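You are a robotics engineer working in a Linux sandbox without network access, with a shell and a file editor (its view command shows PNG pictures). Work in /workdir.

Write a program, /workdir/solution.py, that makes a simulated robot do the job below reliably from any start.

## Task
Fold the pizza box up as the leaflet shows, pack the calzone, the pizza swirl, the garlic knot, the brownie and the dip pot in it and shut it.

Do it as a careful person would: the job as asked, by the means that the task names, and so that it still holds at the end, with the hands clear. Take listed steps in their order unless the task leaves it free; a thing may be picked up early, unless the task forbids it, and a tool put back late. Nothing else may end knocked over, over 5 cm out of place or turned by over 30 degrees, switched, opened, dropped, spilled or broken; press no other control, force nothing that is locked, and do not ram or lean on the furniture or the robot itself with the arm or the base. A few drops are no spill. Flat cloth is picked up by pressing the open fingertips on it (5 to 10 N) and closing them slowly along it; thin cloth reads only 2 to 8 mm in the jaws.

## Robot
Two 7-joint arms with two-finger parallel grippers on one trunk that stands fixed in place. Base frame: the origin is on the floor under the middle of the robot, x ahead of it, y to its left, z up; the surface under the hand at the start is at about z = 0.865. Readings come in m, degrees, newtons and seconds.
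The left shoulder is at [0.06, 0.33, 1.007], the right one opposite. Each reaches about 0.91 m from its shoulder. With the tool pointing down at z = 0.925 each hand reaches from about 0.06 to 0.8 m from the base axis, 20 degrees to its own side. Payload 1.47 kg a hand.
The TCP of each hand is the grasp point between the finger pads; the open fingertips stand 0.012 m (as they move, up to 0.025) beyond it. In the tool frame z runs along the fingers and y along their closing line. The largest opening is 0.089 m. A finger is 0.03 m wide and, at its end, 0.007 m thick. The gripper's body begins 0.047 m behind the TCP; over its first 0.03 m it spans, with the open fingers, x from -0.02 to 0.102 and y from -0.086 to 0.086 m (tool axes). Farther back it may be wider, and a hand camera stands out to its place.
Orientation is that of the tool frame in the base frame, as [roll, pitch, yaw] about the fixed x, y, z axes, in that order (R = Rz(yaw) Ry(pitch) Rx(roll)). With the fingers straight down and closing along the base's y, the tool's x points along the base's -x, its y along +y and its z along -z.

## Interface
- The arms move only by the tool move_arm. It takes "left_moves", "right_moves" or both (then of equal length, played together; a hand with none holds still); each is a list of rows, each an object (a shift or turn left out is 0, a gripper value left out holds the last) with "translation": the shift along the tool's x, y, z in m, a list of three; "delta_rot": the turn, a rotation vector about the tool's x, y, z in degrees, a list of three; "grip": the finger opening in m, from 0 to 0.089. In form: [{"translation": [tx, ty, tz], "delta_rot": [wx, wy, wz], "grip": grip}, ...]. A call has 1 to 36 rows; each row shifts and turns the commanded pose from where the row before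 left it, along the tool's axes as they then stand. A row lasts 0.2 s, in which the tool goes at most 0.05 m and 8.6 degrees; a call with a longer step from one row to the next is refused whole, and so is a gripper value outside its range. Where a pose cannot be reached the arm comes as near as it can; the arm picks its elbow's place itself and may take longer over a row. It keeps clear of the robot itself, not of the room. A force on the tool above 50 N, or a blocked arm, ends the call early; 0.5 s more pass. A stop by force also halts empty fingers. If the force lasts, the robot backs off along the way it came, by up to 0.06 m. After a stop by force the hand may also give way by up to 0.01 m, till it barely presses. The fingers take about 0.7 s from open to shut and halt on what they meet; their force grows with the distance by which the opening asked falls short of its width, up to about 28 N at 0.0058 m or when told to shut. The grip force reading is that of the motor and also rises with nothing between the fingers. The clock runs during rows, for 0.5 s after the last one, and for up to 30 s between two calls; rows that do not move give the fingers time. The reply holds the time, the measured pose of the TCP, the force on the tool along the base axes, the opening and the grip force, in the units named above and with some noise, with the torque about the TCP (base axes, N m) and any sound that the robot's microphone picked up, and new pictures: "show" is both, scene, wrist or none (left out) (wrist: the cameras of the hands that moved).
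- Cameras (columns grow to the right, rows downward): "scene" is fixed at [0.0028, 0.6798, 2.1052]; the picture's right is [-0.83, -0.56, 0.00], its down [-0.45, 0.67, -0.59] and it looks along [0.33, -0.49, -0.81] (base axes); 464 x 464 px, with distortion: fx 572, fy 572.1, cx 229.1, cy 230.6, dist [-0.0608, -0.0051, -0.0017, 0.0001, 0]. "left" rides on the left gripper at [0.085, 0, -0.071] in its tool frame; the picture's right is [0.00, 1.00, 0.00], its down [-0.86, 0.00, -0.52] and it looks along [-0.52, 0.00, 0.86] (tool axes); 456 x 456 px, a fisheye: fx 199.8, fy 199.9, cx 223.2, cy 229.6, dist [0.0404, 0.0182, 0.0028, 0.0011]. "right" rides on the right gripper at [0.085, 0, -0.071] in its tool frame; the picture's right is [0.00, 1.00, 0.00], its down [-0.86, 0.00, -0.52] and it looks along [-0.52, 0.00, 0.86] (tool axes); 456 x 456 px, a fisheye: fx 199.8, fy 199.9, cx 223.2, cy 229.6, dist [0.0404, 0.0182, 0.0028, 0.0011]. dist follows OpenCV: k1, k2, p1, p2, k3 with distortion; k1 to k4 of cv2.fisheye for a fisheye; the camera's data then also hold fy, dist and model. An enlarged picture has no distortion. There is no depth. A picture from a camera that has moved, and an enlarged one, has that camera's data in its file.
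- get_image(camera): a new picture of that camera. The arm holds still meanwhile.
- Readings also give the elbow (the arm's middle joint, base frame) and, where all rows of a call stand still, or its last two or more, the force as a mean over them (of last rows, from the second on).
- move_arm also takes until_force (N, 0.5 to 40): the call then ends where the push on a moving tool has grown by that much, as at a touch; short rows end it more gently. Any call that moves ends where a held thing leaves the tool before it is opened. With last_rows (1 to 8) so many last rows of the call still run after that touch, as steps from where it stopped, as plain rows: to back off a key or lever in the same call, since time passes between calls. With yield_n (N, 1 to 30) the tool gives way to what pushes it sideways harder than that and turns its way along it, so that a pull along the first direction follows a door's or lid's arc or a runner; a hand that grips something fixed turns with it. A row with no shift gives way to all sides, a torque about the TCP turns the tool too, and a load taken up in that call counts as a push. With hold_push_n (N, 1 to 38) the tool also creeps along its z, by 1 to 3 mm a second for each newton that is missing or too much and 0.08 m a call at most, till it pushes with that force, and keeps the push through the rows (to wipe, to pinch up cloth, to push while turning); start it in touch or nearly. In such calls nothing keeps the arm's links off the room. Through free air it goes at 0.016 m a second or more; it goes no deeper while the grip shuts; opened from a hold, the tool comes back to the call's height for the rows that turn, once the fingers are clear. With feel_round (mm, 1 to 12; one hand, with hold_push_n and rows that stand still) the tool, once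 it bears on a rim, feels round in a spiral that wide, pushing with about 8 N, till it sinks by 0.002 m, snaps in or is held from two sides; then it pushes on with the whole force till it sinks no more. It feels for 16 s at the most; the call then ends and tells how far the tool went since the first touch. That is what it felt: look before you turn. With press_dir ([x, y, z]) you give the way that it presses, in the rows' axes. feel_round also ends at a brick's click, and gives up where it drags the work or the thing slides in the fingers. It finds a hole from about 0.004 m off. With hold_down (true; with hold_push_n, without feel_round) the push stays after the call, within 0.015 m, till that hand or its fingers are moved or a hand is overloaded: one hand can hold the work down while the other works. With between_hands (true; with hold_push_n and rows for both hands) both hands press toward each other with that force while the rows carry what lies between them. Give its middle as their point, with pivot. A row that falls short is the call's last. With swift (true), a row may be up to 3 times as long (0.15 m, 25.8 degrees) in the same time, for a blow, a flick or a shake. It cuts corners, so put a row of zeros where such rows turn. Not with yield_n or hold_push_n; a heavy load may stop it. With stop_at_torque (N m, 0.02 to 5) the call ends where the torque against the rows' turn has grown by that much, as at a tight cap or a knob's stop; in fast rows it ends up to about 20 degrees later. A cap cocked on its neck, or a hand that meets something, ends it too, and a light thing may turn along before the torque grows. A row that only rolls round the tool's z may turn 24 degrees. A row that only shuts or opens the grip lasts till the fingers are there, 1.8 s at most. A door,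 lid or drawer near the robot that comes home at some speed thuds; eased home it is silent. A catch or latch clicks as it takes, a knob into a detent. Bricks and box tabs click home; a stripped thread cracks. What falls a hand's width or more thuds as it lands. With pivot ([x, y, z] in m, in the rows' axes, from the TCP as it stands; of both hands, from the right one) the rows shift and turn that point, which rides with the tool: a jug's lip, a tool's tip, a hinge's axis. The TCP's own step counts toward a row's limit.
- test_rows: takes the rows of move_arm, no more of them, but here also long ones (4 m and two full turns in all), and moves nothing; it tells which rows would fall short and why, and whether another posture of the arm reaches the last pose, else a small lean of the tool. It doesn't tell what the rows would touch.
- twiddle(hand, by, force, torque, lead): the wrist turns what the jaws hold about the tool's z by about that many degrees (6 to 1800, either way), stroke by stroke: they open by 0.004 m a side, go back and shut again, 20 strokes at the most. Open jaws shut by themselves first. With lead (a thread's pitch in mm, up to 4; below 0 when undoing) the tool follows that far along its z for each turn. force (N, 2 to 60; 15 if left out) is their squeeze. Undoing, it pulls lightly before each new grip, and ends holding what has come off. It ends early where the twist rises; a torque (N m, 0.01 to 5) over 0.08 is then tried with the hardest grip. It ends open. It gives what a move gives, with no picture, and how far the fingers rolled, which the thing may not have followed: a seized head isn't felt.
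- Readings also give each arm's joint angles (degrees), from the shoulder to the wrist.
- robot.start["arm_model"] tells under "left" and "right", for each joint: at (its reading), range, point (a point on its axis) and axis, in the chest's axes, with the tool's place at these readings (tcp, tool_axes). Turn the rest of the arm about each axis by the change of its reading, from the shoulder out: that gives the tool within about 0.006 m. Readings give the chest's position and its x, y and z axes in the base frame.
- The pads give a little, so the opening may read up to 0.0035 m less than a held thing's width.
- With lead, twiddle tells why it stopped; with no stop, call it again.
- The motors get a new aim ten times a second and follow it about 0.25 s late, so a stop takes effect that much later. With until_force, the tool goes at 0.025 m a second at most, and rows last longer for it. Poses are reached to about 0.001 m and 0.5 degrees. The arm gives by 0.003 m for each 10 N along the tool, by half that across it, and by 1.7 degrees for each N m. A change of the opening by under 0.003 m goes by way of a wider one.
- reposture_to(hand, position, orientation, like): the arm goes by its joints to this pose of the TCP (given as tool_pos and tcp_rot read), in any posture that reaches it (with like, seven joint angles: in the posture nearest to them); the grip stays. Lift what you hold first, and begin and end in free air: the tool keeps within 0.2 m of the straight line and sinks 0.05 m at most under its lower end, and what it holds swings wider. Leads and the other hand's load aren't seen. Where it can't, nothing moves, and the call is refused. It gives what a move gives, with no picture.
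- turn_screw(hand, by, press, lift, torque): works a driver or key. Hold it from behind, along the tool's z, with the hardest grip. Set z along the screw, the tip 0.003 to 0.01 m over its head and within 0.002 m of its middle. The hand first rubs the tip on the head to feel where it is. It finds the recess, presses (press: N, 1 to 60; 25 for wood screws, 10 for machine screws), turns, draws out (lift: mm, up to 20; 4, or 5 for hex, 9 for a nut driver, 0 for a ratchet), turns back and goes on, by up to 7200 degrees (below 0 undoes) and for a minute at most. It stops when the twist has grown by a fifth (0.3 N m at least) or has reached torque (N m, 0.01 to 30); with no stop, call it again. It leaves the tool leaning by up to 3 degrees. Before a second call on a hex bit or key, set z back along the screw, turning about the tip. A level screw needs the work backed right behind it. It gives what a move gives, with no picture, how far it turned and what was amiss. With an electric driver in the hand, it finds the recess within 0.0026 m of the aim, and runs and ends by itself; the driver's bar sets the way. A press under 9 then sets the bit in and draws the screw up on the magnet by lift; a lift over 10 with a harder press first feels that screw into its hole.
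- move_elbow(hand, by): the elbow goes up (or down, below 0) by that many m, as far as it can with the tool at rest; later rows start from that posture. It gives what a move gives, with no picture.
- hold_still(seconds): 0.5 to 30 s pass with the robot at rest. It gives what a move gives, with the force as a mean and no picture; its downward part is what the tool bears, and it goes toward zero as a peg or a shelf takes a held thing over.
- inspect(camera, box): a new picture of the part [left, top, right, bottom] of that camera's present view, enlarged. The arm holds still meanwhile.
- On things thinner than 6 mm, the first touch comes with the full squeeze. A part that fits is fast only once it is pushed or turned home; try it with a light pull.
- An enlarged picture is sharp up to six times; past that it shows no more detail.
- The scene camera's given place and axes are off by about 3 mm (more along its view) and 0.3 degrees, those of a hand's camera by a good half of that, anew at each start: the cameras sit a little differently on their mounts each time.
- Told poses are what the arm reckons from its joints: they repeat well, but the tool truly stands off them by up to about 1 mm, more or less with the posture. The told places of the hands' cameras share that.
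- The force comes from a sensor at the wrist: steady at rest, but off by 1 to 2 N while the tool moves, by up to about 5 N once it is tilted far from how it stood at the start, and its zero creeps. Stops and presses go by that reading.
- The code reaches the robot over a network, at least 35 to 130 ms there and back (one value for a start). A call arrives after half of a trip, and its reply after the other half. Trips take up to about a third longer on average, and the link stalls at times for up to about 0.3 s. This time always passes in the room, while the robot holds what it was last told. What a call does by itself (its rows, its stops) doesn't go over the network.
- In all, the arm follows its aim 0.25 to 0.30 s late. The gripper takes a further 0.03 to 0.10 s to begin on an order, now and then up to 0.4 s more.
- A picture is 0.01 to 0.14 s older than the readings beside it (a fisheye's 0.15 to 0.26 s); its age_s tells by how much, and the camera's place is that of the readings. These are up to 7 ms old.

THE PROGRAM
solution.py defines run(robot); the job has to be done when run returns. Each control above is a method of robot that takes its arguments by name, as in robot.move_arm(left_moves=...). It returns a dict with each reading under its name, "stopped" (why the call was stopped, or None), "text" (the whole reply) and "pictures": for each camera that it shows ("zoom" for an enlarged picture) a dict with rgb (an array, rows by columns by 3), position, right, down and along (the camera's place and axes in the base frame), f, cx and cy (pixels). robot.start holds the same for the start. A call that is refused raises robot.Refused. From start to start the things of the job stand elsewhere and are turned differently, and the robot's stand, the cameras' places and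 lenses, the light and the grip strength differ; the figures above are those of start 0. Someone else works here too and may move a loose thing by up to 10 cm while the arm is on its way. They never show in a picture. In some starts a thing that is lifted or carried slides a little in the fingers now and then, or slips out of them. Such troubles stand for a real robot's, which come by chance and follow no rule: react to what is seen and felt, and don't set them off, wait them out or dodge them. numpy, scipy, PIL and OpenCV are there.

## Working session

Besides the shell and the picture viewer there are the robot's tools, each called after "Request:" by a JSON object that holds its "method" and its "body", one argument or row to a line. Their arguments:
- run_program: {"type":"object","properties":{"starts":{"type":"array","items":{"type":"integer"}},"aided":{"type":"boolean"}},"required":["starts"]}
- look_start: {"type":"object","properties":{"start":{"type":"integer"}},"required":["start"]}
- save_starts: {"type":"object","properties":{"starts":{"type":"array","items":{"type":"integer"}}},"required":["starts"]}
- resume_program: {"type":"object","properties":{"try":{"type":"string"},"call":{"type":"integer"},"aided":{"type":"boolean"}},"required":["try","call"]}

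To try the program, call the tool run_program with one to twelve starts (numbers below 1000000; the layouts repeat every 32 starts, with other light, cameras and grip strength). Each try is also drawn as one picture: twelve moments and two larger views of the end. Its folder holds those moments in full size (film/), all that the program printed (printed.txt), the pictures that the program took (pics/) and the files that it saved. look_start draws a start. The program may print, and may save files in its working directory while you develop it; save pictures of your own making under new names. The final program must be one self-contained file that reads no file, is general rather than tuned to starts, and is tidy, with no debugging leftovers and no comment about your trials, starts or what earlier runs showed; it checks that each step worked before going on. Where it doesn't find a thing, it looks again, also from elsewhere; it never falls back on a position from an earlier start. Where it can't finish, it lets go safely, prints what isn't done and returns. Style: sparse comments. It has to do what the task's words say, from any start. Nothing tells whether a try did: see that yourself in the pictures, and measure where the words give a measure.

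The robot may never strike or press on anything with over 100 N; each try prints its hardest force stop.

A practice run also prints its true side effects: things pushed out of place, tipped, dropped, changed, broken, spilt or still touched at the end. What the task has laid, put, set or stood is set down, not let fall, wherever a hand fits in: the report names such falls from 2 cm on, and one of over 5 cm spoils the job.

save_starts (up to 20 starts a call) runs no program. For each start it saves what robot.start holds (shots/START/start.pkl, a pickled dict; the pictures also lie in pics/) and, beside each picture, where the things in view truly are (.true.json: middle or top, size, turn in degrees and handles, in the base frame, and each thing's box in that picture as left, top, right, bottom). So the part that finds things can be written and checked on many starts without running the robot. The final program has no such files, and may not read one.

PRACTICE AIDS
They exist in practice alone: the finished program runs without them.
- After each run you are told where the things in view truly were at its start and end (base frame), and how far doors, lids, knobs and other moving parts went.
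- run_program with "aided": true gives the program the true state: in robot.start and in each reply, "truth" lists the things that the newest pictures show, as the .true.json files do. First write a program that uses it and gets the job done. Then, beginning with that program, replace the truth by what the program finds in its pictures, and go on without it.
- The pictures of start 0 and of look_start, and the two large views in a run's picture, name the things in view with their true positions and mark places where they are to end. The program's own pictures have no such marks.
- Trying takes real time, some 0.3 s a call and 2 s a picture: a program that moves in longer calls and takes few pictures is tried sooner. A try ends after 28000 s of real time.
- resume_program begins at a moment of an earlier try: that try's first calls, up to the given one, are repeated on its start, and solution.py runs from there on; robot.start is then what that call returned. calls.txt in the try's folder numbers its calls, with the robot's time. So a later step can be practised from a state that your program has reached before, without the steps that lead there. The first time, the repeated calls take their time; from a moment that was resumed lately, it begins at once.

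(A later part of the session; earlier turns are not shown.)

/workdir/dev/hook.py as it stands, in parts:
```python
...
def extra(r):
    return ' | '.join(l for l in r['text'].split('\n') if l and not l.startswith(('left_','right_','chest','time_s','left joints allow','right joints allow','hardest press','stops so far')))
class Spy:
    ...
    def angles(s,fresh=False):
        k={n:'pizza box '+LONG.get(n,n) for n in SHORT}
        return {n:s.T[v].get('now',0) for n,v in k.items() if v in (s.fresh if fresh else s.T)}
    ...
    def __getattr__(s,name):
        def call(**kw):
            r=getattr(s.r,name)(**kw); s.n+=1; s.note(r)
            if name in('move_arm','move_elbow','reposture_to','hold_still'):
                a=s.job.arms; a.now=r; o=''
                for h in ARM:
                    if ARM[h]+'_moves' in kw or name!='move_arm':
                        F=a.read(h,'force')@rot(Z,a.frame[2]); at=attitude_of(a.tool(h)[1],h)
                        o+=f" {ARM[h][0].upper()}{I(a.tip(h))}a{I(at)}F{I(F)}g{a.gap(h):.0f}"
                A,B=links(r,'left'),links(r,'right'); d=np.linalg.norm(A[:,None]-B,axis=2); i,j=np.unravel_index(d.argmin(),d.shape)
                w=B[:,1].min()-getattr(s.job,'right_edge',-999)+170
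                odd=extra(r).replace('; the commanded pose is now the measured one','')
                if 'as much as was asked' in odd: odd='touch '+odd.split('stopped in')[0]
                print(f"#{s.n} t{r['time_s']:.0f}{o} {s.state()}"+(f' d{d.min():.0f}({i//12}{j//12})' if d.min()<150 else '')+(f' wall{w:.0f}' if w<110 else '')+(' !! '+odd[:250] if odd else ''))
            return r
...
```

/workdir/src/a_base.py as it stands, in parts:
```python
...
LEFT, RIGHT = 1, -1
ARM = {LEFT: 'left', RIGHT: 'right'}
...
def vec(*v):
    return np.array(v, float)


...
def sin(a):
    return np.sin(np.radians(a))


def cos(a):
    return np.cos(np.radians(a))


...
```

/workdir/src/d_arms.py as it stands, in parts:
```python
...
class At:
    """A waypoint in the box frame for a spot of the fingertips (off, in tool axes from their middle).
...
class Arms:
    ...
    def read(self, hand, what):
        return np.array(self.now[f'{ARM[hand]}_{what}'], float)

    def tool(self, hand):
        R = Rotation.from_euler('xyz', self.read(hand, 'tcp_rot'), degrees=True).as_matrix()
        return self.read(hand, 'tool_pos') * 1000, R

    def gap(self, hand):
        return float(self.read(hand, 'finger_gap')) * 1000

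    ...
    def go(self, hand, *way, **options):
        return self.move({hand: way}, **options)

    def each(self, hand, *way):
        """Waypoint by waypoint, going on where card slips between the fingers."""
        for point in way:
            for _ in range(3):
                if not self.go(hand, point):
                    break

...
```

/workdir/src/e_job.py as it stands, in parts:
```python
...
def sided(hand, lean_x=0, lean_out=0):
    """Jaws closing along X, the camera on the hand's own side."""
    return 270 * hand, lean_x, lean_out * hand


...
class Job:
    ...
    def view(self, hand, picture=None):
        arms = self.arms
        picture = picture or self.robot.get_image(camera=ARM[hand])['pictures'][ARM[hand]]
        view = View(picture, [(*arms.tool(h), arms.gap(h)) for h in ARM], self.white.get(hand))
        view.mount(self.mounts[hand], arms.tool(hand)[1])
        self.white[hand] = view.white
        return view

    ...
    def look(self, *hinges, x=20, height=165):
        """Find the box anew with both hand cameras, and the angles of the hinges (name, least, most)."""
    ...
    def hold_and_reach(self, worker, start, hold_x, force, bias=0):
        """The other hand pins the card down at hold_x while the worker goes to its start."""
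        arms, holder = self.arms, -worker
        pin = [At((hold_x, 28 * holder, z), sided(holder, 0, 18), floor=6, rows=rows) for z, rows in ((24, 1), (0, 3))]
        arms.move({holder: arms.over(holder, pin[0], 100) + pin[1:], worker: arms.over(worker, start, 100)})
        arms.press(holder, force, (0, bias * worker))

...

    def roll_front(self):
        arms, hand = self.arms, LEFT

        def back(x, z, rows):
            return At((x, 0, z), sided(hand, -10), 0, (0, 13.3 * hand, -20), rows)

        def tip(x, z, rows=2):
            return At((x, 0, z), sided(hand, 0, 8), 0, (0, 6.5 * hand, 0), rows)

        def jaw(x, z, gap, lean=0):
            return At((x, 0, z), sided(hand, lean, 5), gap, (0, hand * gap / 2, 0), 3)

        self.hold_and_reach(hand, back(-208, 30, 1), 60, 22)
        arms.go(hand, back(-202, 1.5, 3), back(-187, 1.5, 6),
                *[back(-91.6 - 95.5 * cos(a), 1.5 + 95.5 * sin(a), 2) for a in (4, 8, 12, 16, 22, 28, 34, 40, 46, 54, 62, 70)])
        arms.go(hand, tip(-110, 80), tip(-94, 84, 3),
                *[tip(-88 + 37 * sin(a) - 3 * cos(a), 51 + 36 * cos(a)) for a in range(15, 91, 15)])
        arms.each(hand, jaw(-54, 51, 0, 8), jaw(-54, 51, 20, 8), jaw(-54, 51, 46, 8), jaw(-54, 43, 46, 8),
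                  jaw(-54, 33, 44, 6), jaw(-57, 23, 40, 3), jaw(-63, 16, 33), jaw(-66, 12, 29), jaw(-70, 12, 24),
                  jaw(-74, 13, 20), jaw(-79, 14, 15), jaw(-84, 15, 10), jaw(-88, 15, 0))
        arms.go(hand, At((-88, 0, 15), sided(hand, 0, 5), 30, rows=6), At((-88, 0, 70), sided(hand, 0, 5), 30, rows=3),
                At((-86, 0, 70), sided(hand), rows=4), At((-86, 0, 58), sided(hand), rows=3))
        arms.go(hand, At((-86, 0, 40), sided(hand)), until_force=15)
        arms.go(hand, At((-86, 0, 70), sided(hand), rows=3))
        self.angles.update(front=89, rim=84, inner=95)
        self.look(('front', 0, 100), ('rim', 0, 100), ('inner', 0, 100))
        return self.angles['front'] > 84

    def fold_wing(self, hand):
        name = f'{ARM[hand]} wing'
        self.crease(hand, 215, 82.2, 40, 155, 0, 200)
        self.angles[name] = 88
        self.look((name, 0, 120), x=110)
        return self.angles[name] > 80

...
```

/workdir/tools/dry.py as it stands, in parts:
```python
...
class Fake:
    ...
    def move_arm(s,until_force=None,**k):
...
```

```bash
cd /workdir && python3 - <<'E'
import re
p='src/e_job.py'; s=open(p).read()
s=s.replace("At((hold_x, 28 * holder, z), sided(holder, 0, 18)","At((hold_x, 36 * holder, z), sided(holder, 0, 22)")
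a=s.index("    def roll_front"); b=s.index("    def fold_wing")
new='''    def roll_front(self):
        arms, hand, y = self.arms, LEFT, 18

        def back(x, z, rows):
            return At((x, y, z), sided(hand, -10, 10), 0, (0, 13.3 * hand, -20), rows)

        def tip(x, z, rows=2):
            return At((x, y, z), sided(hand, 0, 12), 0, (0, 6.5 * hand, 0), rows)

        def jaw(x, z, gap, lean=0):
            return At((x, y, z), sided(hand, lean, 10), gap, (0, hand * gap / 2, 0), 3)

        def over_wall(x, z, gap=0, rows=3):
            return At((x, y, z), sided(hand, 0, 8), gap, rows=rows)

        self.hold_and_reach(hand, back(-208, 30, 1), 60, 22)
        arms.go(hand, back(-202, 1.5, 3), back(-187, 1.5, 6),
                *[back(-91.6 - 95.5 * cos(a), 1.5 + 95.5 * sin(a), 2) for a in (4, 8, 12, 16, 22, 28, 34, 40, 46, 54, 62, 70)])
        arms.go(hand, tip(-110, 80), tip(-94, 84, 3),
                *[tip(-88 + 37 * sin(a) - 3 * cos(a), 51 + 36 * cos(a)) for a in range(15, 91, 15)])
        arms.each(hand, jaw(-54, 51, 0, 8), jaw(-54, 51, 20, 8), jaw(-54, 51, 46, 8), jaw(-54, 43, 46, 8),
                  jaw(-54, 33, 44, 6), jaw(-57, 23, 40, 3), jaw(-63, 16, 33), jaw(-66, 12, 29), jaw(-70, 12, 24),
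                  jaw(-74, 13, 20), jaw(-79, 14, 15), jaw(-84, 15, 10), jaw(-88, 15, 0))
        arms.go(hand, over_wall(-88, 15, 30, 6), over_wall(-88, 70, 30), over_wall(-86, 70, 0, 4), over_wall(-86, 60))
        arms.go(hand, over_wall(-86, 40, rows=1), until_force=15)
        arms.go(hand, over_wall(-86, 70))
        self.angles.update(front=89, rim=84, inner=95)
        self.look(('front', 0, 100), ('rim', 0, 100), ('inner', 0, 100))
        return self.angles['front'] > 84

'''
open(p,'w').write(s[:a]+new+s[b:])
E
python3 tools/dry.py '[3]' ; python3 tools/dry.py '[0,5,7,9,12,20,22,23,28,30,31]'
```

```text
3 -1 survey t9 arm243 hand24 handarm150 near458 far612 j678 lean4 leaflet298 low234 yaw10 wall115
3 0 raise the right side t33 arm140 hand33 handarm90 near328 far612 j638 lean22 leaflet318 low60 yaw42 wall77
3 1 slide the box to the edge t18 arm215 hand93 handarm139 near286 far574 j643 lean10 leaflet290 low94 yaw42 wall115
3 2 raise the left side t33 arm140 hand33 handarm97 near307 far563 j647 lean22 leaflet385 low60 yaw50 wall167
3 3 turn the left ears in t28 arm136 hand17 handarm69 near305 far607 j623 lean22 leaflet272 low60 yaw50 wall167
3 4 turn the right ears in t28 arm136 hand17 handarm93 near183 far563 j637 lean22 leaflet272 low60 yaw50 wall101
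       near 183 40 [ 0. 45. 34.] [-136.  -79.   38.]
3 5 square the sides t7 arm203 hand87 handarm127 near266 far563 j651 lean6 leaflet385 low101 yaw50 wall167
3 6 roll the front wall over t41 arm153 hand12 handarm58 near371 far563 j634 lean22 leaflet345 low33 yaw50 wall167
3 7 crease the right wing t35 arm140 hand33 handarm100 near423 far631 j648 lean26 leaflet197 low60 yaw50 wall147
3 8 crease the left wing t34 arm148 hand44 handarm116 near492 far628 j659 lean22 leaflet197 low60 yaw50 wall167
3 9 raise the lid and turn its flap in t41 arm157 hand46 handarm115 near207 far619 j68 lean85 leaflet111 low60 yaw48 wall167
       near 207 90 [10. 45. 34.] [ 52. -82. 135.]
       j6 8 -1 96 [ 76. 155. 243.] [120. -82. 138.]
3 [ 420. -213.    0.] t309 n97 4:near183 9:near207 9:j68
0 [ 420. -165.    0.] t309 n97 4:near173 9:near212 9:j611
5 [ 402. -128.    0.] t309 n97 3:near233 4:near158 4:wall41 9:near203 9:j611 9:wall5
7 [ 402. -165.    0.] t310 n97 4:near161 9:near196 9:j611
9 [ 420. -134.    0.] t309 n97 4:near171 4:wall19 9:near218 9:j611
12 [ 427. -318.    0.] t309 n97 4:near207 7:low26 9:near217 9:j610
20 [ 402. -240.    0.] t309 n97 0:near205 1:near232 4:near179 9:near191 9:j68
22 [ 399. -202.    0.] t309 n97 4:near167 9:near191 9:j69
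23 [ 425. -280.    0.] t310 n97 4:near200 9:near211 9:j68
28 [ 420. -289.    0.] t310 n97 4:near198 9:near208 9:j69
30 [ 472. -237.    0.] t310 n97 4:near228 9:j67
31 [ 420. -129.    0.] t309 n97 4:near170 4:wall26 9:near219 9:j611 9:wall19
```

```bash
cd /workdir && ./mk 'devrun(robot,0,9)'
```

```text
(no output)
```

Request:
{"method": "run_program", "body": {
  "starts": [31,12],
  "aided": true
}}

```text
start 31: the program ran to its end; ended at 162 s after 55 calls; force stops 0; side effects: pizza is still touched; pizza right front ear is still touched; picture: runs/040_start31/film.png
truly, at the start (base frame, m): pizza box middle [0.53, -0.027, 0.866], turned -82.0 degrees; calzone middle [0.441, 0.408, 0.888], turned -7.0 degrees; pizza box inside top [0.532, -0.027, 0.868], turned -82.0 degrees; pizza swirl middle [0.453, 0.25, 0.886], turned -97.0 degrees; garlic knot middle [0.373, 0.267, 0.888], turned -97.0 degrees; brownie middle [0.388, 0.344, 0.887], turned -97.0 degrees; dip pot middle [0.468, 0.328, 0.888], turned -97.0 degrees; pizza box wall top middle [0.389, -0.047, 0.866], turned to -0.0 degrees (shut 90.0, open 0.0); pizza box front wall middle [0.416, -0.043, 0.866], turned to -0.0 degrees (shut 90.0, open 0.0); pizza box inner wall middle [0.362, -0.051, 0.866], turned to 0.0 degrees (shut 90.0, open 0.0); pizza box left front ear middle [0.399, 0.066, 0.866], turned to -0.0 degrees (shut 90.0, open 0.0); serving board middle [0.427, 0.336, 0.871], turned -101.0 degrees; pizza box right front ear middle [0.429, -0.153, 0.866], turned to -0.0 degrees (shut 90.0, open 0.0); pizza box left side middle [0.515, 0.082, 0.866], turned to 0.0 degrees (shut 90.0, open 0.0); pizza box right side middle [0.546, -0.137, 0.866], turned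 to 0.0 degrees (shut 90.0, open 0.0); pizza box back wall middle [0.645, -0.011, 0.866], turned to -0.0 degrees (shut 90.0, open 0.0)
truly, at the end (base frame, m): pizza box middle [0.421, -0.131, 0.866], turned -91.0 degrees; calzone middle [0.441, 0.408, 0.888], turned -7.0 degrees; pizza box inside top [0.422, -0.131, 0.868], turned -91.0 degrees; pizza swirl middle [0.453, 0.25, 0.886], turned -97.0 degrees; garlic knot middle [0.373, 0.267, 0.888], turned -97.0 degrees; brownie middle [0.388, 0.344, 0.887], turned -97.0 degrees; dip pot middle [0.468, 0.328, 0.888], turned -97.0 degrees; pizza box right front ear middle [0.302, -0.215, 0.891], turned to 7.9 degrees (shut 90.0, open 0.0); pizza box left side middle [0.422, -0.043, 0.891], turned to 87.1 degrees (shut 90.0, open 0.0); pizza box left front ear middle [0.333, -0.071, 0.892], turned to 88.5 degrees (shut 90.0, open 0.0); pizza box left back ear middle [0.51, -0.072, 0.892], turned to 88.9 degrees (shut 90.0, open 0.0); pizza box wall top middle [0.277, -0.129, 0.867], turned to -0.0 degrees (shut 90.0, open 0.0); pizza box front wall middle [0.305, -0.129, 0.867], turned to 0.1 degrees (shut 90.0, open 0.0); pizza box inner wall middle [0.251, -0.129, 0.867], turned to -0.0 degrees (shut 90.0, open 0.0); pizza box back wall middle [0.536, -0.133, 0.866], turned to 0.1 degrees (shut 90.0, open 0.0); pizza box right side middle [0.419, -0.221, 0.89], turned to 82.5 degrees (shut 90.0, open 0.0)
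truly, parts that move: pizza box wall top turns from 90 (shut) to 0 (open) degrees: -0 at the start, -0 to -0 on the way, -0 at the end; pizza box front wall turns from 90 (shut) to 0 (open) degrees: -0 at the start, -0 to 0.1 on the way, 0.1 at the end; pizza box inner wall turns from 90 (shut) to 0 (open) degrees: 0 at the start, 0 to 0 on the way, -0 at the end; pizza box left front ear turns from 90 (shut) to 0 (open) degrees: -0 at the start, -69.8 to 159.8 on the way, 88.5 at the end; pizza box right front ear turns from 90 (shut) to 0 (open) degrees: -0 at the start, -68.2 to 7.9 on the way, 7.9 at the end; pizza box left side turns from 90 (shut) to 0 (open) degrees: 0 at the start, 0 to 158.1 on the way, 87.1 at the end; pizza box right side turns from 90 (shut) to 0 (open) degrees: 0 at the start, 0 to 157.6 on the way, 82.5 at the end; pizza box back wall turns from 90 (shut) to 0 (open) degrees: -0 at the start, -0.3 to 0.1 on the way, 0.1 at the end
)F(0,0,0)g0 R(20,-116,165)a(-272,0,-4)F(0,0,0)g0 Ls87 Rs89 LF88 RF-37 LB89 RB-37 box(1,0,1)
LOOK 48 [ 419.1 -132.2   -0.9] m0.68 err [-2.9 -1.2 -0.9] Ls87/87 LB88/89 LF88/88
STATE 48 {'frame': [419.06, -132.22, -0.9], 'angles': {'right side': 92.0, 'right front ear': -36.5, 'right back ear': -36.0, 'left side': 87.0, 'left front ear': 88.0, 'left back ear': 88.5}, 'white': {1: [4.761000156402588, 0.2720000147819519, -0.009999999776482582], -1: [4.807000160217285, 0.19499999284744263, -0.07400000095367432]}, 'mounts': {1: [-1.007, -1.043, 1.158, 0.221, 0.136, 0.576], -1: [1.014, 2.306, 0.024, 0.054, -0.1, 0.303]}, 'front_edge': 290.4376850231266, 'right_edge': -298.72480218705834, 'lane_end': 141.27519781294166}
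== 4 turn the right ears in
#49 t143 L(1,36,12)a(269,0,22)F(1,0,0)g0 R(135,-151,14)a(-271,-6,-20)F(0,0,0)g0 Ls87 Rs89 LF88 LB89 RB-37 box(3,1,1) wall105
#50 t144 L(0,37,9)a(269,0,23)F(0,-1,15)g0 Ls87 Rs89 LF88 LB89 RB-37 box(3,1,1) wall105
#51 t149 R(60,-55,11)a(-271,-6,-5)F(1,1,0)g0 Ls87 Rs83 LF88 RF-37 LB89 RB156 box(2,1,0) d146(54)
#52 t154 L(0,37,9)a(269,0,23)F(0,0,15)g0 R(60,-54,12)a(-271,-6,-5)F(0,1,0)g0 Ls87 Rs82 LF88 RF-37 LB89 RB155 box(2,1,0) d145(54)
#53 t156 R(113,-41,69)a(-271,-6,-5)F(0,0,0)g0 Ls87 Rs82 LF88 LB89 RB90 box(2,1,0)
#54 t159 R(-137,-150,16)a(-271,-6,-20)F(0,0,0)g0 Ls87 Rs82 LF88 RF-37 LB89 RB90 box(2,1,0) wall108
#55 t162 R(-137,-98,17)a(-272,-7,-20)F(0,0,0)g0 Ls87 Rs82 LF88 RF8 LB89 box(2,1,0) wall105 !! the right forearm leant on something, up to 50 N | stopped in row 7 (right hand): the arm was blocked (forearm on something outside)
EXC ne 672, in fold_ears
    ears = [self.fold_ear(hand, 1, True), self.fold_ear(hand, -1, False)]
                                          ~~~~~~~~~~~~~^^^^^^^^^^^^^^^^^
  File "solution.py", line 664, in fold_ear
    arms.go(hand, at(48, -40), at(51, -20), at(51, 0), at(45, 16), at(34, 27), at(18, 35), at(0, 42, 5),
    ~~~~~~~^^^^^^^^^^^^^^^^^^^^^^^^^^^^^^^^^^^^^^^^^^^^^^^^^^^^^^^^^^^^^^^^^^^^^^^^^^^^^^^^^^^^^^^^^^^^^
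            at(-18, 44, 5, 11), at(-27, 31, 5, 11, 3))
            ^^^^^^^^^^^^^^^^^^^^^^^^^^^^^^^^^^^^^^^^^^
  File "solution.py", line 491, in go
    return self.move({hand: way}, **options)
           ~~~~~~~~~^^^^^^^^^^^^^^^^^^^^^^^^
  File "solution.py", line 487, in move
    raise Failed(stopped or 'a pose was out of reach')
<run_path>.Failed: stopped in row 7 (right hand): the arm was blocked (forearm on something outside); the commanded pose is now the measured one

start 12: the program ran to its end; ended at 188 s after 67 calls; force stops 0; side effects: none; picture: runs/040_start12/film.png
truly, at the start (base frame, m): pizza box middle [0.551, -0.32, 0.866], turned -75.0 degrees; calzone middle [0.5, 0.07, 0.888], turned 19.0 degrees; pizza box inside top [0.552, -0.32, 0.868], turned -75.0 degrees; pizza swirl middle [0.58, -0.068, 0.886], turned -71.0 degrees; garlic knot middle [0.501, -0.088, 0.888], turned -71.0 degrees; brownie middle [0.48, -0.012, 0.887], turned -71.0 degrees; dip pot middle [0.56, 0.009, 0.888], turned -71.0 degrees; serving board middle [0.519, -0.002, 0.871], turned -75.0 degrees; pizza box left front ear middle [0.409, -0.243, 0.866], turned to -0.0 degrees (shut 90.0, open 0.0); pizza box inner wall middle [0.386, -0.363, 0.866], turned to -0.0 degrees (shut 90.0, open 0.0); pizza box wall top middle [0.412, -0.356, 0.866], turned to -0.0 degrees (shut 90.0, open 0.0); pizza box front wall middle [0.439, -0.349, 0.866], turned to -0.0 degrees (shut 90.0, open 0.0); pizza box left side middle [0.523, -0.213, 0.866], turned to 0.0 degrees (shut 90.0, open 0.0); pizza box right front ear middle [0.465, -0.457, 0.866], turned to -0.0 degrees (shut 90.0, open 0.0); slice of bread middle [0.745, 0.09, 0.893], turned -80.0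 degrees
truly, at the end (base frame, m): pizza box middle [0.422, -0.309, 0.866], turned -93.0 degrees; calzone middle [0.5, 0.07, 0.888], turned 19.0 degrees; pizza box inside top [0.423, -0.309, 0.868], turned -93.0 degrees; pizza swirl middle [0.58, -0.068, 0.886], turned -71.0 degrees; garlic knot middle [0.501, -0.088, 0.888], turned -71.0 degrees; brownie middle [0.48, -0.012, 0.887], turned -71.0 degrees; dip pot middle [0.56, 0.009, 0.888], turned -71.0 degrees; pizza box right back ear middle [0.508, -0.371, 0.89], turned to 88.0 degrees (shut 90.0, open 0.0); pizza box right side middle [0.418, -0.394, 0.891], turned to 91.9 degrees (shut 90.0, open 0.0); pizza box back wall middle [0.537, -0.314, 0.867], turned to -0.0 degrees (shut 90.0, open 0.0); pizza box inner wall middle [0.252, -0.301, 0.866], turned to -0.0 degrees (shut 90.0, open 0.0); pizza box wall top middle [0.279, -0.302, 0.866], turned to -0.0 degrees (shut 90.0, open 0.0); pizza box left back ear middle [0.513, -0.253, 0.89], turned to 89.8 degrees (shut 90.0, open 0.0); pizza box front wall middle [0.306, -0.303, 0.866], turned to -0.1 degrees (shut 90.0, open 0.0); pizza box left side middle [0.426, -0.222, 0.891], turned to 90.4 degrees (shut 90.0, open 0.0); pizza box left front ear middle [0.333, -0.247, 0.89], turned to 84.5 degrees (shut 90.0, open 0.0)
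truly, parts that move: pizza box left front ear turns from 90 (shut) to 0 (open) degrees: -0 at the start, -59.1 to 153.7 on the way, 84.5 at the end; pizza box inner wall turns from 90 (shut) to 0 (open) degrees: -0 at the start, -0 to -0 on the way, -0 at the end; pizza box wall top turns from 90 (shut) to 0 (open) degrees: -0 at the start, -0 to -0 on the way, -0 at the end; pizza box front wall turns from 90 (shut) to 0 (open) degrees: -0 at the start, -0.1 to 0.1 on the way, -0.1 at the end; pizza box left side turns from 90 (shut) to 0 (open) degrees: 0 at the start, 0 to 155.1 on the way, 90.4 at the end; pizza box right front ear turns from 90 (shut) to 0 (open) degrees: -0 at the start, -70.4 to 158.2 on the way, 87.6 at the end; pizza box right side turns from 90 (shut) to 0 (open) degrees: 0 at the start, 0 to 158.3 on the way, 91.9 at the end; pizza box right back ear turns from 90 (shut) to 0 (open) degrees: 0 at the start, -70.3 to 153 on the way, 88 at the end
84.5, 'left back ear': 89.0}, 'white': {1: [4.973999977111816, 0.1509999930858612, -0.020999999716877937], -1: [5.044000148773193, 0.3100000023841858, -0.07100000232458115]}, 'mounts': {1: [-0.136, 0.25, 1.247, 0.074, 0.072, 0.236], -1: [-4.214, 0.603, 3.75, -0.037, -0.042, 0.084]}, 'front_edge': 386.0380612446688, 'right_edge': -497.01033104404496, 'lane_end': -133.01033104404496}
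== 5 square the sides
#62 t177 L(-41,123,36)a(268,-6,0)F(0,0,0)g0 R(-41,-122,36)a(-272,-6,0)F(0,0,0)g0 Ls83 Rs86 LF84 RF88 LB90 RB88 box(2,-1,-1)
#63 t180 L(-40,119,80)a(268,-6,0)F(0,0,0)g0 R(-40,-118,80)a(-272,-6,0)F(0,0,0)g0 Ls90 Rs92 LF84 RF88 LB90 RB88 box(3,-1,-1)
#64 t183 L(20,115,165)a(268,0,5)F(0,0,0)g0 R(19,-114,165)a(-272,0,-4)F(0,0,0)g0 Ls90 Rs92 LF84 RF88 LB90 RB88 box(3,-1,-1)
LOOK 66 [ 420.3 -307.7   -2.4] m0.67 err [-1.7  1.3  0.6] Ls90/90 Rs90/92 LF84/84 RF89/88
STATE 66 {'frame': [420.29, -307.7, -2.4], 'angles': {'right side': 90.5, 'right front ear': 89.0, 'right back ear': 86.5, 'left side': 90.5, 'left front ear': 84.5, 'left back ear': 89.0}, 'white': {1: [4.973999977111816, 0.1509999930858612, -0.020999999716877937], -1: [5.044000148773193, 0.3100000023841858, -0.07100000232458115]}, 'mounts': {1: [-0.136, 0.25, 1.247, 0.074, 0.072, 0.236], -1: [-4.214, 0.603, 3.75, -0.037, -0.042, 0.084]}, 'front_edge': 386.0380612446688, 'right_edge': -497.01033104404496, 'lane_end': -133.01033104404496}
== 6 roll the front wall over
#67 t188 L(-218,13,40)a(268,-9,11)F(0,0,0)g0 R(59,-34,12)a(-272,-1,-22)F(-2,0,0)g0 Ls90 Rs92 LF84 LB90 RB88 box(2,-1,-1) d140(50) !! left hand out of reach, approached as far as the arm can: row 10 (row 10: the arm would meet the other arm; short by 0.031 m and 0.0 degrees)
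EXC Traceback (most recent call last):
  File "solution.py", line 830, in devrun
    try: return devrun0(*a,**k)
                ~~~~~~~^^^^^^^^
  File "solution.py", line 845, in devrun0
    if step(): break
       ~~~~^^
  File "solution.py", line 703, in roll_front
    self.hold_and_reach(hand, back(-208, 30, 1), 60, 22)
    ~~~~~~~~~~~~~~~~~~~^^^^^^^^^^^^^^^^^^^^^^^^^^^^^^^^^
  File "solution.py", line 602, in hold_and_reach
    arms.move({holder: arms.over(holder, pin[0], 100) + pin[1:], worker: arms.over(worker, start, 100)})
    ~~~~~~~~~^^^^^^^^^^^^^^^^^^^^^^^^^^^^^^^^^^^^^^^^^^^^^^^^^^^^^^^^^^^^^^^^^^^^^^^^^^^^^^^^^^^^^^^^^^^
  File "solution.py", line 487, in move
    raise Failed(stopped or 'a pose was out of reach')
<run_path>.Failed: a pose was out of reach
```

View /workdir/runs/040_start31/film.png

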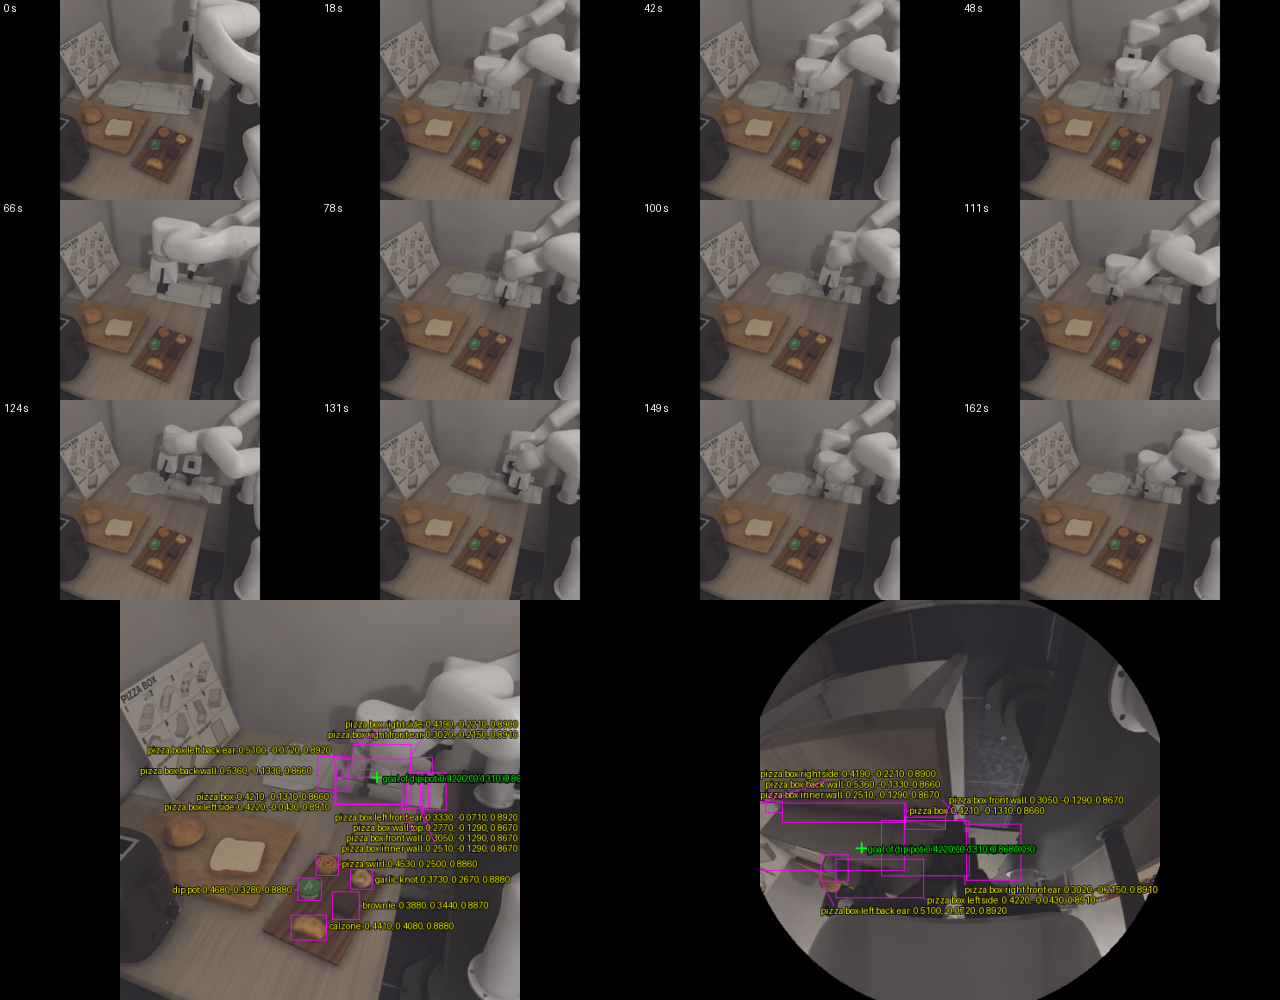

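```bash
cd /workdir && ls runs/040_start31 runs/040_start31/film; tail -3 runs/040_start31/calls.txt | cut -c1-600; grep -E "^(#|LOOK|==|survey)" runs/040_start31/printed.txt | cut -c1-170 | head -48
```

```text
runs/040_start31:
calls.txt
film
film.png
look004.pkl
look016.pkl
look023.pkl
look035.pkl
look048.pkl
pics
printed.txt
solution.py

runs/040_start31/film:
00_0s.png
01_18s.png
02_42s.png
03_48s.png
04_66s.png
05_78s.png
06_100s.png
07_111s.png
08_124s.png
09_131s.png
10_149s.png
11_162s.png
53 155.6 s move_arm
54 159.0 s move_arm
55 161.8 s move_arm
#1 t12 L(6,137,175)a(256,0,4)F(0,0,0)g0 R(20,-114,165)a(-262,1,-4)F(0,1,0)g0 box(1,2,0)
#2 t13 L(20,115,165)a(278,0,4)F(0,0,0)g0 R(21,-114,165)a(-262,1,-4)F(0,0,0)g0 box(1,2,0)
LOOK 4 [530.6 -27.4   7.7] m0.61 err [ 0.6 -0.4 -0.3] 
survey [528.4 -28.7   7.4] [530. -27.   8.] {1: [-1.01, -1.04, 1.16, 0.22, 0.14, 0.58], -1: [1.01, 2.31, 0.02, 0.05, -0.1, 0.3]} 290.4376850231266 -298.72480218705834 141
== 0 raise the right side
#5 t18 L(-9,36,12)a(278,-3,22)F(0,0,0)g0 R(-10,-156,20)a(-262,-6,-1)F(0,0,0)g0 box(2,2,1)
#6 t19 L(-11,37,8)a(277,-4,22)F(-2,3,24)g0 box(2,2,1)
#7 t21 R(-10,-156,6)a(-263,-6,-1)F(0,0,0)g0 box(2,2,1)
#8 t22 R(-11,-155,0)a(-262,-6,-1)F(0,0,0)g0 box(2,2,1) !! touch 
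#9 t29 R(-9,-131,37)a(-263,-6,0)F(-6,-14,9)g0 Rs51 box(3,2,1)
#10 t34 R(-9,-60,26)a(-262,-7,-2)F(-12,7,27)g0 Rs149 RF-32 RB-32 box(3,2,1) d135(55)
#11 t42 L(-10,37,8)a(277,-4,22)F(-2,4,29)g0 R(-5,-69,16)a(-263,-7,-1)F(2,1,10)g0 Rs158 RF-68 RB-68 box(3,2,1) d139(52)
#12 t48 R(-9,-126,70)a(-263,-6,-1)F(0,0,0)g0 Rs93 RF-37 RB-37 box(3,2,1)
#13 t49 L(-17,39,11)a(278,-3,22)F(0,0,0)g0 Rs93 RF-37 RB-37 box(0,3,1)
#14 t52 L(21,115,165)a(277,-1,4)F(0,0,0)g0 R(21,-116,166)a(-263,0,-4)F(0,0,0)g0 Rs93 RF-37 RB-37 box(0,3,1)
LOOK 16 [526.3 -27.4   7.8] m0.66 err [-1.7 -1.4 -0.2] Rs92/93 RF-36/-37 RB-36/-37
== 1 slide the box to the edge
#17 t57 L(-29,231,200)a(278,-1,10)F(1,0,0)g0 R(1,-87,70)a(-172,-8,-1)F(0,0,0)g36 Rs93 RF-37 RB-37 box(2,1,0)
#18 t60 R(1,-87,25)a(-172,-8,-1)F(0,0,0)g3 Rs90 RF-37 RB-37 box(3,0,0)
#19 t66 R(1,-87,26)a(-180,-8,0)F(0,0,0)g3 Rs90 RF-37 RB-37 box(3,0,0) wall105
#20 t68 R(1,-87,80)a(-180,-8,0)F(0,0,0)g36 Rs90 RF-37 RB-37 box(3,0,0) wall94
#21 t72 L(20,115,166)a(270,0,4)F(1,0,0)g0 R(21,-115,165)a(-270,0,-4)F(0,0,0)g0 Rs90 RF-37 RB-37 box(3,0,0)
LOOK 23 [ 421.2 -130.    -0.6] m0.66 err [-1.8 -1.  -0.6] 
== 2 raise the left side
#24 t76 L(-10,156,21)a(269,-6,0)F(0,0,0)g0 R(-9,-36,12)a(-270,0,-22)F(0,0,0)g0 Rs90 RF-37 RB-37 box(2,1,1)
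#25 t77 R(-10,-37,7)a(-270,-1,-22)F(-2,-1,28)g0 Rs90 RF-37 RB-37 box(3,1,1)
#26 t78 L(-10,157,7)a(269,-6,0)F(0,0,0)g0 Rs90 RF-37 RB-37 box(3,1,1)
#27 t80 L(-11,156,1)a(269,-6,0)F(0,0,1)g0 Rs90 RF-37 RB-37 box(3,1,1) !! touch 
#28 t86 L(-7,128,40)a(270,-6,0)F(-3,16,13)g0 Ls55 Rs90 RF-37 RB-37 box(4,-1,0)
#29 t91 L(-7,60,27)a(269,-7,2)F(-2,-5,23)g0 Ls148 Rs90 LF-29 RF-37 LB-29 RB-37 box(4,-1,0) d137(55)
#30 t100 L(-6,67,16)a(270,-6,1)F(1,-1,12)g0 R(-9,-38,7)a(-270,-2,-22)F(-2,-5,29)g0 Ls158 Rs90 LF-70 RF-37 LB-70 RB-37 box(4,-1,0) d137(55)
#31 t104 L(-9,126,70)a(270,-6,0)F(0,0,0)g0 Ls93 Rs90 LF-38 RF-37 LB-38 RB-37 box(4,0,0)
#32 t106 R(-16,-37,14)a(-271,0,-22)F(0,0,0)g0 Ls93 Rs90 LF-38 RF-37 LB-38 RB-37 box(2,0,0)
#33 t108 L(21,115,166)a(270,0,4)F(1,0,0)g0 R(20,-114,166)a(-270,0,-4)F(0,0,0)g0 Ls93 Rs90 LF-38 RF-37 LB-38 RB-37 box(2,0,0)
LOOK 35 [ 420.8 -131.    -1.5] m0.68 err [-2.2 -1.  -0.5] Ls93/93 LF-38/-38 LB-40/-38
== 3 turn the left ears in
#36 t111 L(137,151,15)a(269,-6,20)F(0,0,0)g0 R(0,-35,12)a(-271,0,-22)F(0,0,0)g0 Ls93 Rs90 RF-37 LB-38 RB-37 box(2,1,0)
#37 t113 R(-2,-36,7)a(-271,-1,-22)F(-2,3,16)g0 Ls93 Rs89 RF-37 LB-38 RB-37 box(2,1,0)
#38 t117 L(62,55,12)a(269,-6,5)F(1,0,0)g0 Ls83 Rs89 RF-37 LB154 RB-37 box(0,0,1) d141(55)
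#39 t122 L(62,56,12)a(269,-6,5)F(1,-1,0)g0 R(-2,-37,8)a(-271,-1,-22)F(-3,1,18)g0 Ls83 Rs89 RF-37 LB154 RB-37 box(0,0,1) d141(55)
#40 t124 L(115,42,70)a(269,-6,5)F(0,0,0)g0 Ls82 Rs89 RF-37 LB89 RB-37 box(0,0,1)
#41 t127 L(-135,151,16)a(269,-6,20)F(0,0,0)g0 Ls82 Rs89 LF-38 RF-37 LB89 RB-37 box(1,0,1)
#42 t131 L(-60,55,12)a(269,-6,5)F(0,0,0)g0 Ls87 Rs89 LF160 RF-37 RB-37 box(1,0,1) d146(55)
#43 t134 L(-60,55,12)a(269,-6,5)F(0,0,0)g0 R(-2,-37,8)a(-271,-1,-22)F(-2,2,16)g0 Ls87 Rs89 LF160 RF-37 RB-37 box(1,0,1) d146(55)
#44 t136 L(-113,41,71)a(269,-6,5)F(0,0,0)g0 Ls87 Rs89 LF88 RF-37 RB-37 box(1,0,1)
#45 t137 R(-5,-38,23)a(-271,-1,-22)F(0,0,0)g0 Ls87 Rs89 LF88 RF-37 RB-37 box(1,0,1)
#46 t139 L(21,115,166)a(269,0,4)F(0,0,0)g0 R(20,-116,165)a(-272,0,-4)F(0,0,0)g0 Ls87 Rs89 LF88 RF-37 LB89 RB-37 box(1,0,1)
LOOK 48 [ 419.1 -132.2   -0.9] m0.68 err [-2.9 -1.2 -0.9] Ls87/87 LB88/89 LF88/88
```

```bash
cd /workdir
python3 - <<'E'
p='/workdir/dev/hook.py'; s=open(p).read()
s=s.replace("a=s.job.arms; a.now=r; o=''","a=s.job.arms; a.now=r; o=''; s.dump.append({k:v for k,v in r.items() if k.startswith(('left_','right_','time'))}); pickle.dump(s.dump,open('joints.pkl','wb'))")
open(p,'w').write(s)
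E
cat > dev/f1.py <<'E'
FOOD={'calzone':41,'pizza swirl':48,'garlic knot':43,'brownie':42,'dip pot':47}
def run(robot):
    spy=Spy(robot); job=spy.job=Job(spy); a=job.arms
    job.view(LEFT,robot.start['pictures']['left'])
    a.frame=vec(0,0,0); T=spy.T
    c=np.mean([T[n]['centre'][:2] for n in FOOD],0)*1000
    pics=[]
    def shot():
        r=spy.get_image(camera='left'); pics.append((r['pictures']['left'],[(*a.tool(h),a.gap(h)) for h in ARM],dict(spy.T)))
        pickle.dump(pics,open('food.pkl','wb'))
    a.go(RIGHT,At((330,-300,220),(-180,0,0),88))
    a.go(LEFT,At((c[0]-40,c[1],190),(180,0,0),88)); shot()
    a.go(LEFT,At((c[0]-40,c[1],110),(180,0,0),88)); shot()
    depth=1+int(c[0])%3
    for n,w in FOOD.items():
        t=T[n]; p=vec(*t['centre'][:2])*1000; yaw=(t['yaw']+45)%90-45+180
        a.go(LEFT,At((*p,75),(yaw,0,0),w+18)); shot()
        a.go(LEFT,At((*p,16),(yaw,0,0),w+18,rows=4))
        o=[]
        for g in np.arange(w+4,w-7,-1.):
            a.now=robot.move_arm(left_moves=[{'grip':g/1000}]); f=a.read(LEFT,'finger_force')
            o.append(f"{g-w:.0f}:{a.gap(LEFT)-w:.1f}/{f:.1f}/t{a.now['time_s']:.1f}")
            if f>2.5*depth: break
        print(n,depth,*o,extra(a.now))
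        aim=a.aims[LEFT]._replace(gap=None)
        a.go(LEFT,aim._replace(tcp=aim.tcp+40*Z,rows=3)); shot()
        print('  up',a.gap(LEFT)-w,a.read(LEFT,'finger_force'),a.read(LEFT,'force'),T[n]['centre'],T[n]['tilt'])
        a.go(LEFT,aim._replace(rows=4)); a.go(LEFT,aim._replace(gap=w+14,rows=3),aim._replace(tcp=aim.tcp+60*Z,gap=w+14))
E
./mk dev/f1.py
```

```text
(no output)
```

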